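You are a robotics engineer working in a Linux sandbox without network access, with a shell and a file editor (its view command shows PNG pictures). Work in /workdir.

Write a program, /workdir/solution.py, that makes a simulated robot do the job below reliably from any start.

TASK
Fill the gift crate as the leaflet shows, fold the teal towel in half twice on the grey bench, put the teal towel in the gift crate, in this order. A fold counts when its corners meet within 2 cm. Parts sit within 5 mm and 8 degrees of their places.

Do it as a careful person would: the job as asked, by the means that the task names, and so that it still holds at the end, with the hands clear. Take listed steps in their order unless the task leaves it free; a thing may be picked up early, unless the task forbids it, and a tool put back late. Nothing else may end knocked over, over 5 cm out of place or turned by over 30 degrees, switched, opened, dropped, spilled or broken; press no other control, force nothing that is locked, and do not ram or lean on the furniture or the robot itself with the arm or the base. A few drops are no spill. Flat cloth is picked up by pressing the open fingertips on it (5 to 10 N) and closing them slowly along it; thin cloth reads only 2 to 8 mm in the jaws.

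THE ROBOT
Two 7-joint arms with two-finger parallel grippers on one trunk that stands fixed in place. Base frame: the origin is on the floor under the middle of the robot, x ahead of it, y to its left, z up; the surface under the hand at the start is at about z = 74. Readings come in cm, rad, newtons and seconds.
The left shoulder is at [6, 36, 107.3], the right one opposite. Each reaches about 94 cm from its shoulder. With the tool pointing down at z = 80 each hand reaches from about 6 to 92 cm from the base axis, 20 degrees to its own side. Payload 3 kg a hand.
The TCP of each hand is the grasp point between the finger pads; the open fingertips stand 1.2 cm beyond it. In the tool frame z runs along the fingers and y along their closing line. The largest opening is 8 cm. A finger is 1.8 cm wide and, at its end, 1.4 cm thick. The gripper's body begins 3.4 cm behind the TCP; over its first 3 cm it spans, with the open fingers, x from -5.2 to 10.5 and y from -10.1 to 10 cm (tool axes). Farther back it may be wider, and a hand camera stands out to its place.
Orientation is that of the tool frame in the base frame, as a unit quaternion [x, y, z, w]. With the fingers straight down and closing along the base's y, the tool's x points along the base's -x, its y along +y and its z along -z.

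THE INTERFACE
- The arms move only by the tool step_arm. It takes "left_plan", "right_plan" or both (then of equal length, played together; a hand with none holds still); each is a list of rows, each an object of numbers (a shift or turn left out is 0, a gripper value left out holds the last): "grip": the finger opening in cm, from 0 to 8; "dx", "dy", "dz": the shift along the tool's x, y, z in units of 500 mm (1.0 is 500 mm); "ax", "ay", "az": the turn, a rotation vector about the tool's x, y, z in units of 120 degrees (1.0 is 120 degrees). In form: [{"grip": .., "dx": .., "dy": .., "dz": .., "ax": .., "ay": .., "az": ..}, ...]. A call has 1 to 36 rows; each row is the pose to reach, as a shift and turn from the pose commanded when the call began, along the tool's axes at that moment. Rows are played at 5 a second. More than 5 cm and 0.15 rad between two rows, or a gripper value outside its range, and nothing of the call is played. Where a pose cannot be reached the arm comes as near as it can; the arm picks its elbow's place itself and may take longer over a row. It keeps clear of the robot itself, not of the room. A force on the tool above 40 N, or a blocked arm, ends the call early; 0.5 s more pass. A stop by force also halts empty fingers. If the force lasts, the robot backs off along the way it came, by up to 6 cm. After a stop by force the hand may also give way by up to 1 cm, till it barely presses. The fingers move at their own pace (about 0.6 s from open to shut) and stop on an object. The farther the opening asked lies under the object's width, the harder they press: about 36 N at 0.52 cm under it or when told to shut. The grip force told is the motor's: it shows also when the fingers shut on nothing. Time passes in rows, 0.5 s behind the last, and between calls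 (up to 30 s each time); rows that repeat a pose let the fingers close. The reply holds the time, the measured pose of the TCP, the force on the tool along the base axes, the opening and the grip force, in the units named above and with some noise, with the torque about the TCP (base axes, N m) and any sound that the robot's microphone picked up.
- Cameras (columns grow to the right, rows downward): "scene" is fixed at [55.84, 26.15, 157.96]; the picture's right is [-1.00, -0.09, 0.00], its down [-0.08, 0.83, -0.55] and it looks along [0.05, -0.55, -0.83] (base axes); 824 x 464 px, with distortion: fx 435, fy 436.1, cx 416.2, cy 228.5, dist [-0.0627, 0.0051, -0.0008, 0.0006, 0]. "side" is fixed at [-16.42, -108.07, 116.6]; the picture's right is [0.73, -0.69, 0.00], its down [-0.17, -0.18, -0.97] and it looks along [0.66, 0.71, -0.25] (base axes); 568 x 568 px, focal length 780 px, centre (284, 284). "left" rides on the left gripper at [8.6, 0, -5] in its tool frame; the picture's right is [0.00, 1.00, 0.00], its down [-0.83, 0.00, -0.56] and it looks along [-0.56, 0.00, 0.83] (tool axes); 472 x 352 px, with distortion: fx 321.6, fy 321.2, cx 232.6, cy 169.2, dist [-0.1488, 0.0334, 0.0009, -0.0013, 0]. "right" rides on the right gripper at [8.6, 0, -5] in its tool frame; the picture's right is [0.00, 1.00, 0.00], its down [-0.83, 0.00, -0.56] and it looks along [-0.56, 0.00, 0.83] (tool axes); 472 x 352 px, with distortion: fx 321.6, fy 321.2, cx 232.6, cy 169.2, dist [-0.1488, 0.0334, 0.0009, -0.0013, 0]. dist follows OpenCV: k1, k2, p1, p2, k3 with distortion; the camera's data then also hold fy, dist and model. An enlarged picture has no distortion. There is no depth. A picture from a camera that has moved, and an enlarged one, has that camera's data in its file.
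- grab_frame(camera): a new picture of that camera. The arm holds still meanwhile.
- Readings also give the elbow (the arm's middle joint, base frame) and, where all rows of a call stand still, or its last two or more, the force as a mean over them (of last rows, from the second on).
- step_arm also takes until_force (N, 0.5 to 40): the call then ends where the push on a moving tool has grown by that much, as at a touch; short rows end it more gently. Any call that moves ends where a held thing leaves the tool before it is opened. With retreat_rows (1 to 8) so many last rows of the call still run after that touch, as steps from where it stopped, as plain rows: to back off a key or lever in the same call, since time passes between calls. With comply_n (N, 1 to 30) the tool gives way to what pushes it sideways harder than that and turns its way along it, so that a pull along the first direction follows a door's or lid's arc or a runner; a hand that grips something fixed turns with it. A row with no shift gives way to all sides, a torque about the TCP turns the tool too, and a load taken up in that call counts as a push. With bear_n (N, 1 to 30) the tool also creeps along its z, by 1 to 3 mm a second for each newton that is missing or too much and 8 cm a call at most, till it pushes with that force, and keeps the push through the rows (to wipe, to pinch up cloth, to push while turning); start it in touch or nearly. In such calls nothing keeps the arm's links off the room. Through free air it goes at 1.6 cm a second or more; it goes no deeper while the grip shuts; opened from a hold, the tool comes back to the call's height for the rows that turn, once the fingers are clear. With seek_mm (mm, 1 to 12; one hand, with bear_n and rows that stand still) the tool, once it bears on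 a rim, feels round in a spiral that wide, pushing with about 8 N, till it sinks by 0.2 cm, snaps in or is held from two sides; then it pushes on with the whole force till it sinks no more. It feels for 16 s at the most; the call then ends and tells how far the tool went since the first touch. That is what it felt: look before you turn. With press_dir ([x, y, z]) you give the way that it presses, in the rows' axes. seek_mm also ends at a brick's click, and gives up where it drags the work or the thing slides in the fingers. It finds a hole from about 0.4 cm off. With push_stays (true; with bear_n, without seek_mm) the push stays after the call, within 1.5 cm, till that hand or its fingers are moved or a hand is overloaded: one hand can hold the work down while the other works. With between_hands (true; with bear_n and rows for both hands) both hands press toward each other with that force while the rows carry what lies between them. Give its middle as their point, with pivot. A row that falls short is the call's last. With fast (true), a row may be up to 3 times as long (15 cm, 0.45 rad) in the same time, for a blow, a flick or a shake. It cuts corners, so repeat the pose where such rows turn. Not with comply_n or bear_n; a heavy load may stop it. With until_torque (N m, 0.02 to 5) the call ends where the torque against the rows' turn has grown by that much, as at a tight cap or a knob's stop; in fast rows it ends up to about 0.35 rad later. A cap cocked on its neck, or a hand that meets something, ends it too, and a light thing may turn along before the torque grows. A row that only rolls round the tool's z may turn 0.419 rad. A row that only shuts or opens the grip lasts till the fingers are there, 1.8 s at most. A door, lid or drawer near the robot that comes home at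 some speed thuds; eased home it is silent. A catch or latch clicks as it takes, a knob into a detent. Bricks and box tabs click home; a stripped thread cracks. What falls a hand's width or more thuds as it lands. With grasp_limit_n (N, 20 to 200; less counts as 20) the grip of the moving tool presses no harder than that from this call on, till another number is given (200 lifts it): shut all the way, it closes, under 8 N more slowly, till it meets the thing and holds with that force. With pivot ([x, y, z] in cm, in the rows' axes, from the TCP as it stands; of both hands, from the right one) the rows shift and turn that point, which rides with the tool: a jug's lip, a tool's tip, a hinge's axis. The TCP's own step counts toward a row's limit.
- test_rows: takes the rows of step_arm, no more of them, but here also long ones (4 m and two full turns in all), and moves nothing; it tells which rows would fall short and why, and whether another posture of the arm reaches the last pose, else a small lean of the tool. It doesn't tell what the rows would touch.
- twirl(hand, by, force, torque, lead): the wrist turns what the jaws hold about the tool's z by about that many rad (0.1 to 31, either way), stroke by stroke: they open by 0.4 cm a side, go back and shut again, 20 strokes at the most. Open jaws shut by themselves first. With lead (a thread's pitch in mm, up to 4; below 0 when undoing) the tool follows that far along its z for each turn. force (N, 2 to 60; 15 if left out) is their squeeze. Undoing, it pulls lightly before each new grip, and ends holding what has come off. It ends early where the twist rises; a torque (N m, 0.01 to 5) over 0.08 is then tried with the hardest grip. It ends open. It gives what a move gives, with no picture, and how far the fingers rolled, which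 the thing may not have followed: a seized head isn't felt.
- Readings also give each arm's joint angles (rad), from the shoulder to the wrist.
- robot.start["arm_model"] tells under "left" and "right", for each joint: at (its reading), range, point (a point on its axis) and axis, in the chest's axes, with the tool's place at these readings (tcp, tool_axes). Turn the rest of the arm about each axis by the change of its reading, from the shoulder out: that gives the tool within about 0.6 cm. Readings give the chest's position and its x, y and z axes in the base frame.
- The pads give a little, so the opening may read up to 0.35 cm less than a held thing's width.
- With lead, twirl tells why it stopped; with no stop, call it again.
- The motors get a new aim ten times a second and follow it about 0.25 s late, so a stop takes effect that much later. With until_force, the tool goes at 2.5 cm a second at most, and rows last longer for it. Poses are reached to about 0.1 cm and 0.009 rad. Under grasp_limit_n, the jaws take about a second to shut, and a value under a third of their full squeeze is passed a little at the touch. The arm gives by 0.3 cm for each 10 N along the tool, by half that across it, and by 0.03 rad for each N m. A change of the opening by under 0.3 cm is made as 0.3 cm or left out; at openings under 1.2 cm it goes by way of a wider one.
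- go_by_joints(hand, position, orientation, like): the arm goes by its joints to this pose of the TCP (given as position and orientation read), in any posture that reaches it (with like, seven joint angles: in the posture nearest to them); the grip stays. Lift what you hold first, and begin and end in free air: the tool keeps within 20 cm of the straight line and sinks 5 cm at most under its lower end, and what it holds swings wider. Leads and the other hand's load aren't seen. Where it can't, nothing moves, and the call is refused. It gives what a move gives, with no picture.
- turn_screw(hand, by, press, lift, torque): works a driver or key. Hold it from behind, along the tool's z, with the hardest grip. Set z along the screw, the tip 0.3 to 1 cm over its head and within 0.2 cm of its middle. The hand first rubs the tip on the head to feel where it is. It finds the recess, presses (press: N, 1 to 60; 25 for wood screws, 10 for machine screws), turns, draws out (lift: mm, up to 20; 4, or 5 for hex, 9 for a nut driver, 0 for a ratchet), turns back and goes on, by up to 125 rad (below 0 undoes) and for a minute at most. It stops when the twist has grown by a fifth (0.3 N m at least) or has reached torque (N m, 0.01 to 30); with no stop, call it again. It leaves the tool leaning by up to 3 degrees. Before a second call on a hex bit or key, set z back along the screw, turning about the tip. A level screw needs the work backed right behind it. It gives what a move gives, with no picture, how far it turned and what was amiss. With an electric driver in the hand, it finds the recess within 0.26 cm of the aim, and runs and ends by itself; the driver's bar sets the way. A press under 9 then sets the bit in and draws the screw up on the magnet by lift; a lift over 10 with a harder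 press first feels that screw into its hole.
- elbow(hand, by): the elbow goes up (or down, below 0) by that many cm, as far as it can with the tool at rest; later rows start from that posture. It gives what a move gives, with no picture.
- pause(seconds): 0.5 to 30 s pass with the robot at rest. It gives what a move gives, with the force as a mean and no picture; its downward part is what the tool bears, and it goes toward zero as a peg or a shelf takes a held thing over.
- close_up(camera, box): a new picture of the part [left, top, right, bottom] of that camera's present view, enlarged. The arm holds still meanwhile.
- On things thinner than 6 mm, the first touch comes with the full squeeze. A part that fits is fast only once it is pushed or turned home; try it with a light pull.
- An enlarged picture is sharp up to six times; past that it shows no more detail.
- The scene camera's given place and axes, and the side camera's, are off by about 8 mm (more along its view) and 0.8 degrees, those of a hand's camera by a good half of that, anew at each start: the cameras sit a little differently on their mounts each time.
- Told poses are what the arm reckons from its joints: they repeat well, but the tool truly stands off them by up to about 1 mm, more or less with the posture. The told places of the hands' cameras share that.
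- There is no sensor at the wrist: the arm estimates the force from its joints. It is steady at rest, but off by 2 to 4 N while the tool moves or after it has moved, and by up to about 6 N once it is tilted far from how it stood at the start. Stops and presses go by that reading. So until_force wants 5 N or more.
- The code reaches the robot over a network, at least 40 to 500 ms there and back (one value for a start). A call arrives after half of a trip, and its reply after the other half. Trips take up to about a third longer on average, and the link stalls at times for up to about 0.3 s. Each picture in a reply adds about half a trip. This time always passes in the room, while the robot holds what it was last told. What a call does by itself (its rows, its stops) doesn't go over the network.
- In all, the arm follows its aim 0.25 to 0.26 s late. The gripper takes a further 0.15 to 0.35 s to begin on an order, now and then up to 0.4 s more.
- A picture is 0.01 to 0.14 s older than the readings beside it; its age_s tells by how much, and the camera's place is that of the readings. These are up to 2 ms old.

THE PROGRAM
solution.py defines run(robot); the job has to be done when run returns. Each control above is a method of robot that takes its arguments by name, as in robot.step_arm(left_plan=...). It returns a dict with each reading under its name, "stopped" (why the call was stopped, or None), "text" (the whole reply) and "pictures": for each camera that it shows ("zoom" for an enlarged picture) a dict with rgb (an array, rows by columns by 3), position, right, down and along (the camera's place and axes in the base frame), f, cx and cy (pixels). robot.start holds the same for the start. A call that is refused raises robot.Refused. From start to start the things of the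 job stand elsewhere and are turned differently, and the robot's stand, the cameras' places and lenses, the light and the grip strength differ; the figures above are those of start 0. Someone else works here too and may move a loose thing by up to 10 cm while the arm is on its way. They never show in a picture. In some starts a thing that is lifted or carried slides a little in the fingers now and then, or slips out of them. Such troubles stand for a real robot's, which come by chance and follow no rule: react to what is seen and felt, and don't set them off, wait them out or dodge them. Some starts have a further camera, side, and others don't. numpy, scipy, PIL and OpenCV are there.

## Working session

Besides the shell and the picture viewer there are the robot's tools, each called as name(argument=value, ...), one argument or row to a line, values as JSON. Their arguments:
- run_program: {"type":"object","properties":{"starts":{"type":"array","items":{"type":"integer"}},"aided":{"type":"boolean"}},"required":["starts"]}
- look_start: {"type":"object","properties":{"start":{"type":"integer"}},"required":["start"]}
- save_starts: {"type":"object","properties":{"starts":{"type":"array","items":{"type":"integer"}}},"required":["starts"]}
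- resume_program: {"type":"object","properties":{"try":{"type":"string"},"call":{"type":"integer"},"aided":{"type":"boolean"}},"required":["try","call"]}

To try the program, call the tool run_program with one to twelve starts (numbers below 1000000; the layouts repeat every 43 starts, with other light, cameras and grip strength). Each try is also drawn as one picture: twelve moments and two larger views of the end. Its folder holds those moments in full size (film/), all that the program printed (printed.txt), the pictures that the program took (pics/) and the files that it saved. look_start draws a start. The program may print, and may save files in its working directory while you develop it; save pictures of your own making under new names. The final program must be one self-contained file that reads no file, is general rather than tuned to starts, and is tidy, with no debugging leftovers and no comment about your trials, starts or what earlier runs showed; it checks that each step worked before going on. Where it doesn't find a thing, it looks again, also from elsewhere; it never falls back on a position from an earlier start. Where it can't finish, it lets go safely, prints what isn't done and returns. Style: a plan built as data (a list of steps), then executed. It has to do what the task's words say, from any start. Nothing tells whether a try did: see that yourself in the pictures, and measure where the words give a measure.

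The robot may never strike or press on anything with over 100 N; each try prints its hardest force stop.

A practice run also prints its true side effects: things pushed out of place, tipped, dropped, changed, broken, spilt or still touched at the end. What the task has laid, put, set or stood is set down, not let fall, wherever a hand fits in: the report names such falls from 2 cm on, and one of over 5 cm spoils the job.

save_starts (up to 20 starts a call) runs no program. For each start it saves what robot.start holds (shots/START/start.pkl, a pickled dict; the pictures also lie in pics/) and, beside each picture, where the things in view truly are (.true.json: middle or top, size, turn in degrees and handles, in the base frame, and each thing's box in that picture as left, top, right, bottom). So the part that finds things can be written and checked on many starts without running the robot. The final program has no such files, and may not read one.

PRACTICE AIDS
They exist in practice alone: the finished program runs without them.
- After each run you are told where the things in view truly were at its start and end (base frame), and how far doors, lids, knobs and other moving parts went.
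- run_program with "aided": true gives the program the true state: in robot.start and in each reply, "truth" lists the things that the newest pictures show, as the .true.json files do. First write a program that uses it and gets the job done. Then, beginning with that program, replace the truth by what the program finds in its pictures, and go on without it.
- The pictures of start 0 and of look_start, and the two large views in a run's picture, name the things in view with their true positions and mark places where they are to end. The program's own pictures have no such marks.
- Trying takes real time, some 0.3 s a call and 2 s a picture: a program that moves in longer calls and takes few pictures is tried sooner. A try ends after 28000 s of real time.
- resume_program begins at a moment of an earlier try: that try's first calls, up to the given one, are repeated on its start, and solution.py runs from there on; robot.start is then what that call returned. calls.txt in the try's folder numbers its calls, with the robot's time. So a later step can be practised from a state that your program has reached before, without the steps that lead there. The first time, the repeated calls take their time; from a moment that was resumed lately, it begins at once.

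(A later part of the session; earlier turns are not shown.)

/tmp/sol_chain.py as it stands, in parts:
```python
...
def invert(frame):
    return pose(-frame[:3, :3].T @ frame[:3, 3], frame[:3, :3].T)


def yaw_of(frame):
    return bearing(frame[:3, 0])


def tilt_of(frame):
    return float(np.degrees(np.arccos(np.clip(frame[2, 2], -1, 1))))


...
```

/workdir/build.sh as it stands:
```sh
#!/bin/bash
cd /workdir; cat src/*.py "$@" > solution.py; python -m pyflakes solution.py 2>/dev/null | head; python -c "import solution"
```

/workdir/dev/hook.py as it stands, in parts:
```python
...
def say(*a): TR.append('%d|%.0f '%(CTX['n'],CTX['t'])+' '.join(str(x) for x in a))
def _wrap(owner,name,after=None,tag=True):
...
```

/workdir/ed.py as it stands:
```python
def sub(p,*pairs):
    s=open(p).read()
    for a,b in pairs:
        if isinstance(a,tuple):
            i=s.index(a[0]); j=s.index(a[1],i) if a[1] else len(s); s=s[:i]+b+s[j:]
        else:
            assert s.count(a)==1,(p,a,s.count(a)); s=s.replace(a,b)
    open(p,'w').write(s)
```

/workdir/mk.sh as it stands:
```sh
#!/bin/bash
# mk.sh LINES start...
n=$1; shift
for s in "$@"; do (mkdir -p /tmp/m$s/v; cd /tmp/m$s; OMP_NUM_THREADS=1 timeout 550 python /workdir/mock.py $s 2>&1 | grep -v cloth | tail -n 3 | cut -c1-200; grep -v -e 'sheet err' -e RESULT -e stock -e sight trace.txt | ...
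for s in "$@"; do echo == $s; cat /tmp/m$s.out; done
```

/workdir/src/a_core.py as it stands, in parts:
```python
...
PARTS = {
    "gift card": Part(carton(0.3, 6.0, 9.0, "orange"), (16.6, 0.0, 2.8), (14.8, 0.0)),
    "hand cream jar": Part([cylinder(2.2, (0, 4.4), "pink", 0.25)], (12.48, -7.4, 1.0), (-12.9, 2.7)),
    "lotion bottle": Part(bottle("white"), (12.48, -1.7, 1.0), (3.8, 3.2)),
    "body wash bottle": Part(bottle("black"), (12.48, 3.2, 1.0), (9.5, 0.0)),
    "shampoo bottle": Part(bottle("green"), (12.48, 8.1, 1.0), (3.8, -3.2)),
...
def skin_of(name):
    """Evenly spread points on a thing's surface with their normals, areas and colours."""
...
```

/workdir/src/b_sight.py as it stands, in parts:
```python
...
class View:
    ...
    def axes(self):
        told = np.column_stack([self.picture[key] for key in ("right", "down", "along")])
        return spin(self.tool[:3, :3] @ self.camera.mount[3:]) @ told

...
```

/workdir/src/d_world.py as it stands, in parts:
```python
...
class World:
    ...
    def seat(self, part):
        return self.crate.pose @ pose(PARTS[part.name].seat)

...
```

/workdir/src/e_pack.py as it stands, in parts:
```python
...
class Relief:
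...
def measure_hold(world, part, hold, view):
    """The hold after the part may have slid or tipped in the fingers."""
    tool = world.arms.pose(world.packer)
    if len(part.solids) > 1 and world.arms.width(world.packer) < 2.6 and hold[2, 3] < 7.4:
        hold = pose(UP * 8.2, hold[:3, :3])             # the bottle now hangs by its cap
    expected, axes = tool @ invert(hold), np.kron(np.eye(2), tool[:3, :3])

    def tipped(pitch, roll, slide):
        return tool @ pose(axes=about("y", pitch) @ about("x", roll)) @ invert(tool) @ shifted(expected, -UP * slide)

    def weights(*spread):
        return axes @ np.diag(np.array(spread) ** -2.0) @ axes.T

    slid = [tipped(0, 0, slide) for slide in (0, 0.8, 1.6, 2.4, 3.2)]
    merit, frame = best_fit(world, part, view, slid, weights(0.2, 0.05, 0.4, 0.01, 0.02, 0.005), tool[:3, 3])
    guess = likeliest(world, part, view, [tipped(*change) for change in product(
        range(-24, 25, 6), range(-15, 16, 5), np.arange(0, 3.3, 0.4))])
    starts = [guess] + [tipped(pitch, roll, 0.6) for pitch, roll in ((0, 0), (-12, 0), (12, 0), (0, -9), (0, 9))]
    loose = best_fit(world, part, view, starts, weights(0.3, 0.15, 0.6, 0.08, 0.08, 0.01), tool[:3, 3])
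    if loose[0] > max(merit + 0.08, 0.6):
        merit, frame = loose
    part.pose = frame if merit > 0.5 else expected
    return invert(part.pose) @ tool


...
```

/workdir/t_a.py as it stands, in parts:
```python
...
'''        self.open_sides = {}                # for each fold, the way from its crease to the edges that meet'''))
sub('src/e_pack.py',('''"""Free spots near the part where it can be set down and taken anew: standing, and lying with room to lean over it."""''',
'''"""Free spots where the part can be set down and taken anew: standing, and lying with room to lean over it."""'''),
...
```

```bash
cd /workdir && python - <<'EOF'
from ed import sub
sub('src/e_pack.py',
('''        return axes @ np.diag(np.array(spread) ** -2.0) @ axes.T

    slid''','''        return np.linalg.inv(axes @ np.diag(np.square(spread)) @ axes.T + np.diag([0, 0, 1.5 ** 2, 0, 0, 0]))

    slid'''),
('weights(0.2, 0.05, 0.4, 0.01, 0.02, 0.005)','weights(0.12, 0.05, 0.2, 0.01, 0.02, 0.005)'),
('weights(0.3, 0.15, 0.6, 0.08, 0.08, 0.01)','weights(0.2, 0.15, 0.3, 0.08, 0.08, 0.01)'))
EOF
cat > dev/dbg_settle.py <<'EOF'

def _st(r,w,p,v):
    off=invert(w.seat(p))@p.pose
    if 'find' not in CTX['tag']: say('  settle',p.name[:9],'%.2f'%r,off[:3,3],'tilt %.1f'%tilt_of(off),'yaw %.0f'%yaw_of(off))
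_wrap(World,'settle',_st,False)
_wrap(World,'find')
PLAN=PLAN[:[s.action.__name__ for s in PLAN].index('check_packing')+1]
EOF
./build.sh dev/hook.py dev/dbg_settle.py && time ./mk.sh 60 0 17
```

```text
== 0
Trouble: the lip balm cannot be brought into its place.
Not done: check the filled crate
calls 284 pics 99 207s
gift card c0.2 w6.0 [ 0.35  0.   -3.  ] tw6 l0 tw-12 l0 direct dz0.0
  hold changed [-0.25  0.14  0.64] 3 deg tilt 3
  STOP ['bring'] force ([80.85107724462655, -25.04341438345767, 82.80013550528072], 0, [-0.0, 0.0, 0.0])
hand crea c4.4 w4.4 [0.35 0.   0.  ] tw-1 l0 tw7 l0 direct dz1.2
lotion bo c1.9 w3.2 [ 0.  0. -3.] tw-28 l18 tw18 l18 direct dz0.0
  STOP ['bring'] force ([76.66225077147494, -26.231733564132792, 80.42448218353658], 0, [-0.0, 0.0, 0.0])
body wash c1.9 w3.2 [ 0.  0. -3.] tw-5 l9 tw-75 l9 direct dz0.0
  hold changed [-0.17  0.    0.42] 1 deg tilt 1
  STOP ['bring'] force ([76.65746939919775, -21.933368006048205, 80.82312411159933], 0, [-0.0, 0.0, 0.0])
shampoo b c1.3 w3.2 [ 0.  0. -3.] tw0 l0 tw70 l0 direct dz0.0
  hold changed [-0.15 -0.    0.46] 1 deg tilt 1
  STOP ['bring'] force ([76.9045957773945, -16.660378211606155, 80.82045920615754], 0, [-0.0, 0.0, 0.0])
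nail brus c1.8 w2.0 [ 0.   0.  -0.6] tw-11 l0 tw81 l0 direct dz0.0
  hold changed [-0.01 -0.11  0.5 ] 0 deg tilt 0
  STOP ['bring'] force ([69.88309153140104, -31.43986476356534, 79.61622122014774], 0, [-0.0, 0.0, 0.0])
lip balm c0.3 w1.9 [ 0.   0.  -1.8] tw52 l0 tw0 l0 direct dz0.0
  STOP ['bring'] force ([70.70317751520234, -22.681355175310742, 79.80630845365381], 0, [-0.0, 0.0, 0.0])
scent rol c0.5 w1.9 [ 0.35  0.   -1.5 ] tw0 l0 tw47 l0 direct dz0.0
  STOP ['bring'] force ([70.52781723392222, -25.90270338210074, 81.50369074345049], 0, [-0.0, 0.0, 0.0])
soap cart c2.6 w2.2 [ 0.   0.  -0.6] tw-81 l0 tw69 l0 direct dz0.4
  hold changed [-0.   -0.03  0.54] 0 deg tilt 0
  settle gift card 0.95 [-0.27 -0.01  0.6 ] tilt 0.0 yaw -0
  LOCATED gift card crate xy [16.44  0.14  7.9 ] axis [ 0. -0.  1.] tilt 0  LOG 42
  settle hand crea 1.00 [-0.18  0.26  0.6 ] tilt 0.0 yaw 0
  LOCATED hand crea crate xy [12.34 -7.43  3.8 ] axis [ 0. -0.  1.] tilt 0  LOG 45
  settle lotion bo 0.96 [0.28 0.41 0.2 ] tilt 0.0 yaw 0
  settle body wash 0.95 [-0.19 -0.07  0.6 ] tilt 0.0 yaw -0
  LOCATED body wash crate xy [12.34  3.31  6.  ] axis [ 0. -0.  1.] tilt 0  LOG 48
  settle shampoo b 0.93 [-0.15  0.01  0.2 ] tilt 0.0 yaw -0
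  settle nail brus 0.96 [-0.08  0.21  0.2 ] tilt 0.0 yaw 1
  settle lip balm 0.99 [-0.09  0.08  0.6 ] tilt 0.0 yaw -0
  LOCATED lip balm crate xy [6.39 1.82 4.9 ] axis [-0.  0. -1.] tilt 180  LOG 51
  settle scent rol 1.00 [-0.02  0.15  0.6 ] tilt 0.0 yaw 0
  LOCATED scent rol crate xy [ 6.39 -1.99  5.6 ] axis [-0.  0. -1.] tilt 180  LOG 54
  settle soap cart 0.98 [-0.   -0.15  0.2 ] tilt 0.0 yaw -0
gift card c0.2 w6.0 [ 0.35  0.   -3.  ] tw-13 l0 tw-12 l0 direct dz0.0
  hold changed [-0.27 -0.13  0.64] 3 deg tilt 3
  STOP ['bring'] force ([80.81699283763132, -25.345058852236324, 82.80331297214231], 0, [-0.0, 0.0, 0.0])
hand crea c6.6 w4.4 [0.35 0.   0.3 ] tw65 l0 tw67 l0 direct dz0.8
body wash c2.9 w3.2 [ 0.   0.  -2.7] tw-66 l9 tw-60 l9 direct dz0.0
  hold changed [-0.16 -0.01  0.44] 1 deg tilt 1
  STOP ['bring'] force ([76.6840931770625, -21.811417813439768, 81.11783373155951], 0, [-0.0, 0.0, 0.0])
  LOCATED lip balm crate xy [6.38 1.82 4.9 ] axis [-0.  0. -1.] tilt 180  LOG 66
  LOCATED lip balm crate xy [6.39 1.81 4.9 ] axis [-0.  0. -1.] tilt 180  LOG 69
  LOCATED lip balm crate xy [6.39 1.81 4.9 ] axis [-0.  0. -1.] tilt 180  LOG 72
  LOCATED lip balm crate xy [6.39 1.81 4.9 ] axis [-0.  0. -1.] tilt 180  LOG 75
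  LOCATED lip balm crate xy [6.39 1.81 4.9 ] axis [-0.  0. -1.] tilt 180  LOG 78
  LOCATED lip balm crate xy [6.39 1.82 4.9 ] axis [-0.  0. -1.] tilt 180  LOG 81
  LOCATED lip balm crate xy [6.39 1.81 4.9 ] axis [-0.  0. -1.] tilt 180  LOG 84
  LOCATED lip balm crate xy [6.39 1.82 4.9 ] axis [-0.  0. -1.] tilt 180  LOG 87
  LOCATED lip balm crate xy [6.39 1.82 4.9 ] axis [-0.  0. -1.] tilt 180  LOG 90
  LOCATED lip balm crate xy [6.39 1.82 4.9 ] axis [-0.  0. -1.] tilt 180  LOG 93
  LOCATED lip balm crate xy [6.39 1.82 4.9 ] axis [-0.  0. -1.] tilt 180  LOG 96
  LOCATED lip balm crate xy [6.39 1.81 4.9 ] axis [-0.  0. -1.] tilt 180  LOG 99
end
== 17
Trouble: the hand cream jar cannot be brought into its place.
Not done: check the filled crate
calls 246 pics 88 194s
gift card c4.0 w6.0 [ 0.   0.  -0.9] tw25 l18 tw-12 l18 REST dz-2.2
  LOCATED gift card crate xy [ 12.71 -21.11   5.5 ] axis [0. 0. 1.] tilt 0  LOG 13
  not picked
gift card c3.2 w6.0 [-0.35  0.   -0.3 ] tw2 l27 tw-8 l27 direct dz0.0
  hold changed [-0.29  0.01  0.39] 1 deg tilt 1
  STOP ['bring'] force ([91.3689818383267, -18.33142544567858, 85.50682554005522], 0, [-0.0, 0.0, 0.0])
hand crea c5.5 w4.4 [0.  0.  0.3] tw3 l17 tw-3 l18 direct dz1.2
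lotion bo c1.9 w3.2 [ 0.  0. -3.] tw-32 l18 tw22 l18 direct dz0.0
  STOP ['bring'] force ([87.71682514805501, -19.801690480983133, 80.42445881334665], 0, [-0.0, 0.0, 0.0])
body wash c2.9 w3.2 [-0.7  0.  -3.3] tw-91 l18 tw-41 l18 direct dz0.0
  STOP ['bring'] force ([86.83762886649978, -15.004259553341765, 80.529774630383], 0, [-0.0, 0.0, 0.0])
shampoo b c3.9 w3.2 [-0.7  0.  -3.3] tw3 l27 tw-44 l27 direct dz0.0
  STOP ['bring'] force ([86.62773786367895, -10.202761927147735, 80.524117725961], 0, [-0.0, 0.0, 0.0])
nail brus c1.5 w2.0 [ 0.   0.  -0.9] tw31 l0 tw85 l0 direct dz0.0
  hold changed [ 0.  -0.1  0.5] 0 deg tilt 0
  STOP ['bring'] force ([81.66664086486485, -25.784789346500308, 79.31611444951422], 0, [-0.0, 0.0, 0.0])
lip balm c0.2 w1.9 [ 0.   0.  -1.8] tw-3 l0 tw4 l0 direct dz0.0
  STOP ['bring'] force ([81.37658766301283, -16.97457669099839, 79.80440205778493], 0, [-0.0, 0.0, 0.0])
scent rol c0.6 w1.9 [ 0.   0.  -1.5] tw7 l9 tw51 l9 direct dz0.0
  STOP ['bring'] force ([81.49759043856504, -20.364256226811477, 81.50737770235452], 0, [-0.0, 0.0, 0.0])
soap cart c2.9 w2.2 [ 0.   0.  -0.6] tw-86 l0 tw74 l0 direct dz0.4
  hold changed [ 0.   -0.03  0.53] 0 deg tilt 0
  settle gift card 0.99 [-0.28 -0.01  0.3 ] tilt 0.1 yaw -0
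  settle hand crea 0.99 [-0.21  0.11  0.6 ] tilt 0.0 yaw 0
  LOCATED hand crea crate xy [12.28 -7.41  3.8 ] axis [ 0. -0.  1.] tilt 0  LOG 46
  settle lotion bo 0.85 [0.25 0.4  0.2 ] tilt 0.0 yaw 0
  settle body wash 0.87 [-0.2  -0.05  0.2 ] tilt 0.0 yaw -0
  settle shampoo b 0.89 [-0.19 -0.13  0.2 ] tilt 0.0 yaw -0
  settle nail brus 0.93 [-0.08  0.08  0.2 ] tilt 0.0 yaw 0
  settle lip balm 0.89 [-0.13 -0.03  0.6 ] tilt 0.0 yaw 0
  LOCATED lip balm crate xy [6.33 1.8  4.9 ] axis [-0.  0. -1.] tilt 180  LOG 49
  settle scent rol 0.97 [-0.08  0.14  0.6 ] tilt 0.0 yaw -0
  LOCATED scent rol crate xy [ 6.33 -1.98  5.6 ] axis [-0.  0. -1.] tilt 180  LOG 52
  settle soap cart 0.93 [-0.03 -0.2   0.2 ] tilt 0.0 yaw -0
  LOCATED hand crea crate xy [12.28 -7.42  3.8 ] axis [ 0. -0.  1.] tilt 0  LOG 55
  LOCATED hand crea crate xy [12.28 -7.41  3.8 ] axis [ 0. -0.  1.] tilt 0  LOG 58
  LOCATED hand crea crate xy [12.28 -7.41  3.8 ] axis [ 0. -0.  1.] tilt 0  LOG 61
  LOCATED hand crea crate xy [12.28 -7.41  3.8 ] axis [0. 0. 1.] tilt 0  LOG 64
  LOCATED hand crea crate xy [12.28 -7.42  3.8 ] axis [0. 0. 1.] tilt 0  LOG 67
  LOCATED hand crea crate xy [12.28 -7.41  3.8 ] axis [0. 0. 1.] tilt 0  LOG 70
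  LOCATED hand crea crate xy [12.28 -7.42  3.8 ] axis [0. 0. 1.] tilt 0  LOG 73
  LOCATED hand crea crate xy [12.28 -7.41  3.8 ] axis [0. 0. 1.] tilt 0  LOG 76
  LOCATED hand crea crate xy [12.28 -7.42  3.8 ] axis [0. 0. 1.] tilt 0  LOG 79
  LOCATED hand crea crate xy [12.28 -7.41  3.8 ] axis [0. 0. 1.] tilt 0  LOG 82
  LOCATED hand crea crate xy [12.28 -7.41  3.8 ] axis [0. 0. 1.] tilt 0  LOG 85
  LOCATED hand crea crate xy [12.28 -7.41  3.8 ] axis [0. 0. 1.] tilt 0  LOG 88
end
real	3m27.923s
user	6m29.745s
sys	0m3.402s
```

```bash
cd /workdir && sed -n 300,375p src/b_sight.py; grep -n "def skin_of" -A28 src/a_core.py; python - <<'EOF'
from solution import *
for n in list(PARTS)+['gift crate']:
    print(n, skin_of(n)[0][:,2].min(), skin_of(n)[0][:,2].max())
EOF
```

```text
        return (cover * self.maps[self.layer, row, column]).sum(1), cover.sum(1)


def agreement(body, views, others):
    """How well the colours bear the body's pose out, from -0.6 to 1, and how much of it the pictures show."""
    scores = [Evidence(view, body, others).score(body.pose[None, :3, :3], body.pose[None, :3, 3]) for view in views]
    evidence, cover = np.sum(scores, axis=0)[:, 0]
    return evidence / max(cover, 1e-6), cover


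def climb(rate, axes, places, kinds, chance):
    """Lets the best poses of each kind improve by ever smaller chance steps; those on a level stay there."""
    scores = rate(axes, places)
    for keep, shift in ((24, 0.9), (18, 0.7), (12, 0.5), (8, 0.4), (6, 0.3), (4, 0.2), (3, 0.15), (3, 0.1)):
        order = np.argsort(-scores)
        order = np.concatenate([order[kinds[order] == kind][:keep] for kind in np.unique(kinds)])
        brood = 180 * max(2, len(np.unique(kinds))) // len(order)
        parents = np.repeat(order, brood)
        steps = chance.normal(size=(len(parents), 6)) * shift * chance.uniform(0.2, 1.3, (len(parents), 1))
        steps[::brood] = 0
        steps[kinds[parents] != ASKEW, 2:5] = 0
        axes = Rotation.from_rotvec(steps[:, 3:] * 0.3).as_matrix() @ axes[parents]
        places, kinds = places[parents] + steps[:, :3], kinds[parents]
        scores = rate(axes, places)
        best = scores.reshape(-1, brood).argmax(1) + np.arange(len(order)) * brood
        axes, places, kinds, scores = axes[best], places[best], kinds[best], scores[best]
    return axes, places, scores


def search(body, views, others, inside, levels, tumbled):
    """The poses that fit the pictures' colours best: upright on one of the levels and, if tumbled, any."""
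    chance, lift = np.random.default_rng(0), UP * body.height / 2
    evidence = [Evidence(view, body, others) for view in views]
    sides = np.array([about("y", 90) @ about("z", turn) for turn in (0, 90)])

    def underside(turns):
        return (turns[:, 2] @ (evidence[0].points - lift).T).min(1)

    seeds = []
    for item in evidence:
        rays, spots = item.seeds((4500 if tumbled else 900) // len(views), chance, inside, tumbled)
        count = len(rays)
        if count:
            kinds = chance.choice([UPRIGHT, LYING, ASKEW], count, p=(0.15, 0.45, 0.4) if tumbled else (1, 0, 0))
            turns = Rotation.from_rotvec(UP * chance.uniform(0, 2 * np.pi, (count, 1))).as_matrix()
            turns[kinds == LYING] = (turns @ chance.choice(sides, count))[kinds == LYING]
            turns[kinds == ASKEW] = Rotation.from_quat(chance.normal(size=(count, 4))).as_matrix()[kinds == ASKEW]
            spots = np.einsum("mij,mj->mi", turns, spots - lift)
            z = np.where(kinds == ASKEW, 9.0 * chance.random(count) ** 1.5,
                         chance.choice(levels, count) + spots[:, 2] - underside(turns))
            hits = item.view.position + rays * ((BENCH_Z + z - item.view.position[2]) / rays[:, 2])[:, None]
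            seeds.append((turns, hits - spots, kinds))
    if not seeds:
        return []
    nearness = [(view.position[2] - BENCH_Z - 4) ** 2 for view in views]

    def rate(turns, centres):
        total = sum(item.score(turns, centres - turns @ lift)[0] * weight for item, weight in zip(evidence, nearness))
        return total - 20 * np.maximum(BENCH_Z - 0.1 - centres[:, 2] - underside(turns), 0)

    axes, middles, scores = climb(rate, *map(np.concatenate, zip(*seeds)), chance)
    return [(pose(middles[k] - axes[k] @ lift, axes[k]), scores[k]) for k in np.argsort(-scores) if scores[k] > 0]


def surface_colours(part, feet, normals, heights, views, others):
    """Log colours along upright lines on the part, one line for each view that shows it; NaN where hidden."""
    points, lines = apply(part.pose, feet[:, None] + UP * heights[:, None]), []
    for view in views:
        rays, pixels = unit(points - view.position), view.project(points)
        facing = -np.einsum("nmk,nk->nm", rays, normals @ part.pose[:3, :3].T)
        shown = view.cast([part, *others], rays.reshape(-1, 3))[2].reshape(facing.shape) == 0
        shown &= view.holds(pixels) & (facing > 0.25)
        lines.append(np.where(shown[..., None], np.log(view.colours_at(pixels) + 4), np.nan))
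    return np.array(lines)


242:def skin_of(name):
243-    """Evenly spread points on a thing's surface with their normals, areas and colours."""
244-    body = make_crate() if name == "gift crate" else Body(name, PARTS[name].solids)
245-    step = 2.2 if name == "gift crate" else 0.33 * (body.half[1] * body.height) ** 0.4
246-    patches = []
247-
248-    def spread(half):
249-        count = max(1, round(2 * half / step))
250-        return (np.arange(count) * 2 + 1 - count) * half / count, 2 * half / count
251-
252-    for solid in body.solids:
253-        (xs, dx), (ys, dy), (zs, dz) = (spread(half) for half in solid.half)
254-        if solid.round:
255-            arcs, arc = spread(np.pi * solid.half[0])
256-            ring = [np.append(heading(np.degrees(a / solid.half[0])), 0) for a in arcs]
257-            found = [(out * solid.half[0] + UP * z, out, arc * dz) for out, z in product(ring, zs)]
258-            found += [(np.array([x, y, end * solid.half[2]]), UP * end, dx * dy)
259-                      for x, y, end in product(xs, ys, (-1, 1)) if np.hypot(x, y) < solid.half[0]]
260-        else:
261-            found = []
262-            for axis, end in product(range(3), (-1, 1)):
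263-                spans = [[end * solid.half[k]] if k == axis else span for k, span in enumerate((xs, ys, zs))]
264-                area = dx * dy * dz / (dx, dy, dz)[axis]
265-                found += [(np.array(point), np.eye(3)[axis] * end, area) for point in product(*spans)]
266-        patches += [(point + solid.centre, normal, area, solid.colour) for point, normal, area in found]
267-    points, normals, areas, colours = (np.array(column) for column in zip(*patches))
268-    bare = body.at(np.eye(4)).distance(points + 0.05 * normals) > 0.02
269-    if name == "gift crate":
270-        bare &= normals[:, 2] > 0.5
gift card 0.0 9.0
hand cream jar 0.0 4.4
lotion bottle 0.0 8.8
body wash bottle 0.0 8.8
shampoo bottle 0.0 8.8
nail brush carton 0.0 5.2
lip balm 0.0 6.6
scent roller 0.0 8.0
soap carton 0.0 6.2
gift crate 0.6 5.0
```

```bash
cd /workdir && python - <<'EOF'
from ed import sub
sub('src/b_sight.py',
('''        return (turns[:, 2] @ (evidence[0].points - lift).T).min(1)
''','''        return (turns[:, 2] @ np.vstack([evidence[0].points - lift, -lift]).T).min(1)
'''))
EOF
./build.sh dev/hook.py dev/dbg_settle.py && time ./mk.sh 60 0 17 | grep -v STOP
```

```text
== 0
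   release soap carton [-0.02 -0.01  0.42] tilt 0.0 t 178
All steps were carried out.
calls 143 pics 39 65s
gift card c0.2 w6.0 [ 0.35  0.   -3.  ] tw6 l0 tw-12 l0 direct dz0.0
hand crea c4.4 w4.4 [0.35 0.   0.  ] tw2 l0 tw7 l0 direct dz1.2
lotion bo c1.9 w3.2 [ 0.  0. -3.] tw-34 l18 tw18 l18 direct dz0.0
body wash c1.9 w3.2 [ 0.  0. -3.] tw3 l8 tw-75 l9 direct dz0.0
shampoo b c1.3 w3.2 [ 0.  0. -3.] tw-1 l0 tw70 l0 direct dz0.0
nail brus c1.6 w2.0 [-0.   -0.35 -0.9 ] tw-10 l0 tw82 l0 direct dz0.0
lip balm c0.3 w1.9 [ 0.   0.  -1.8] tw58 l0 tw0 l0 direct dz0.0
scent rol c0.6 w1.9 [ 0.   0.  -1.5] tw-5 l8 tw47 l8 direct dz0.0
soap cart c2.6 w2.2 [ 0.   0.  -0.6] tw-81 l0 tw70 l0 direct dz0.4
  settle gift card 1.00 [-0.01 -0.    0.  ] tilt 0.0 yaw 0
  settle hand crea 1.00 [ 0.04 -0.    0.  ] tilt 0.0 yaw 0
  settle lotion bo 0.92 [-0.01  0.    0.  ] tilt 0.0 yaw -0
  settle body wash 0.95 [-0.01 -0.    0.  ] tilt 0.0 yaw 0
  settle shampoo b 0.93 [-0.   -0.01  0.  ] tilt 0.0 yaw -0
  settle nail brus 0.97 [-0.    0.01  0.  ] tilt 0.0 yaw 0
  settle lip balm 1.00 [0.01 0.   0.  ] tilt 0.0 yaw -0
  settle scent rol 1.00 [0.01 0.   0.  ] tilt 0.0 yaw -0
  settle soap cart 0.98 [ 0.01 -0.    0.  ] tilt 0.0 yaw 0
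end
== 17
   release soap carton [-0.02  0.    0.01] tilt 0.1 t 179
All steps were carried out.
calls 143 pics 39 60s
gift card c3.2 w6.0 [0. 0. 0.] tw2 l27 tw-8 l27 direct dz0.0
hand crea c5.5 w4.4 [0.  0.  0.3] tw6 l17 tw-4 l18 direct dz1.2
lotion bo c1.9 w3.2 [ 0.  0. -3.] tw-36 l18 tw22 l18 direct dz0.0
body wash c2.6 w3.2 [-0.7  0.  -3.3] tw-78 l18 tw-41 l18 direct dz0.0
shampoo b c3.7 w3.2 [-0.7  0.  -3.3] tw4 l26 tw-44 l27 direct dz0.0
nail brus c1.5 w2.0 [ 0.   0.  -0.9] tw32 l0 tw85 l0 direct dz0.0
lip balm c0.2 w1.9 [ 0.   0.  -1.8] tw-5 l0 tw3 l0 direct dz0.0
scent rol c0.5 w1.9 [ 0.35  0.   -1.5 ] tw-6 l0 tw51 l0 direct dz0.0
soap cart c2.6 w2.2 [ 0.   0.  -0.3] tw-86 l0 tw75 l0 direct dz0.0
  settle gift card 0.99 [-0.01 -0.01  0.  ] tilt 0.0 yaw -0
  settle hand crea 1.00 [0.03 0.02 0.  ] tilt 0.0 yaw 0
  settle lotion bo 0.91 [-0.  0.  0.] tilt 0.0 yaw -0
  settle body wash 0.85 [-0.01 -0.    0.  ] tilt 0.0 yaw -0
  settle shampoo b 0.88 [-0.01 -0.01  0.  ] tilt 0.0 yaw -0
  settle nail brus 1.00 [-0.  0.  0.] tilt 0.0 yaw -0
  settle lip balm 0.92 [0.01 0.   0.  ] tilt 0.0 yaw 0
  settle scent rol 0.98 [0.01 0.   0.  ] tilt 0.0 yaw -0
  settle soap cart 0.96 [ 0. -0.  0.] tilt 0.0 yaw -0
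end
real	1m5.485s
user	2m2.664s
sys	0m1.292s
```

```bash
cd /workdir && ./build.sh dev/hook.py dev/towel.py && time ./mk.sh 200 5 29 | grep -iE "error|Traceback|line |Trouble|carried|SPOILED|LOCATED|hold changed"; ./build.sh; awk 'length>120' solution.py | wc -l; cp solution.py bak/clean_077.py; rm -rf bak/src16; cp -r src bak/src16
```

```text
Trouble: the towel does not come flat.
  LOCATED lotion bo crate xy [  3.06 -16.35   4.8 ] axis [ 0. -0.  1.] tilt 0  LOG 19
  RELOCATED crate
SPOILED the towel's corners lie 2.3 cm apart
Trouble: the towel does not come flat.
  RELOCATED crate
  RELOCATED crate
SPOILED the towel does not lie neatly in 4 layers
0
real	3m7.650s
user	6m4.092s
sys	0m1.870s
```

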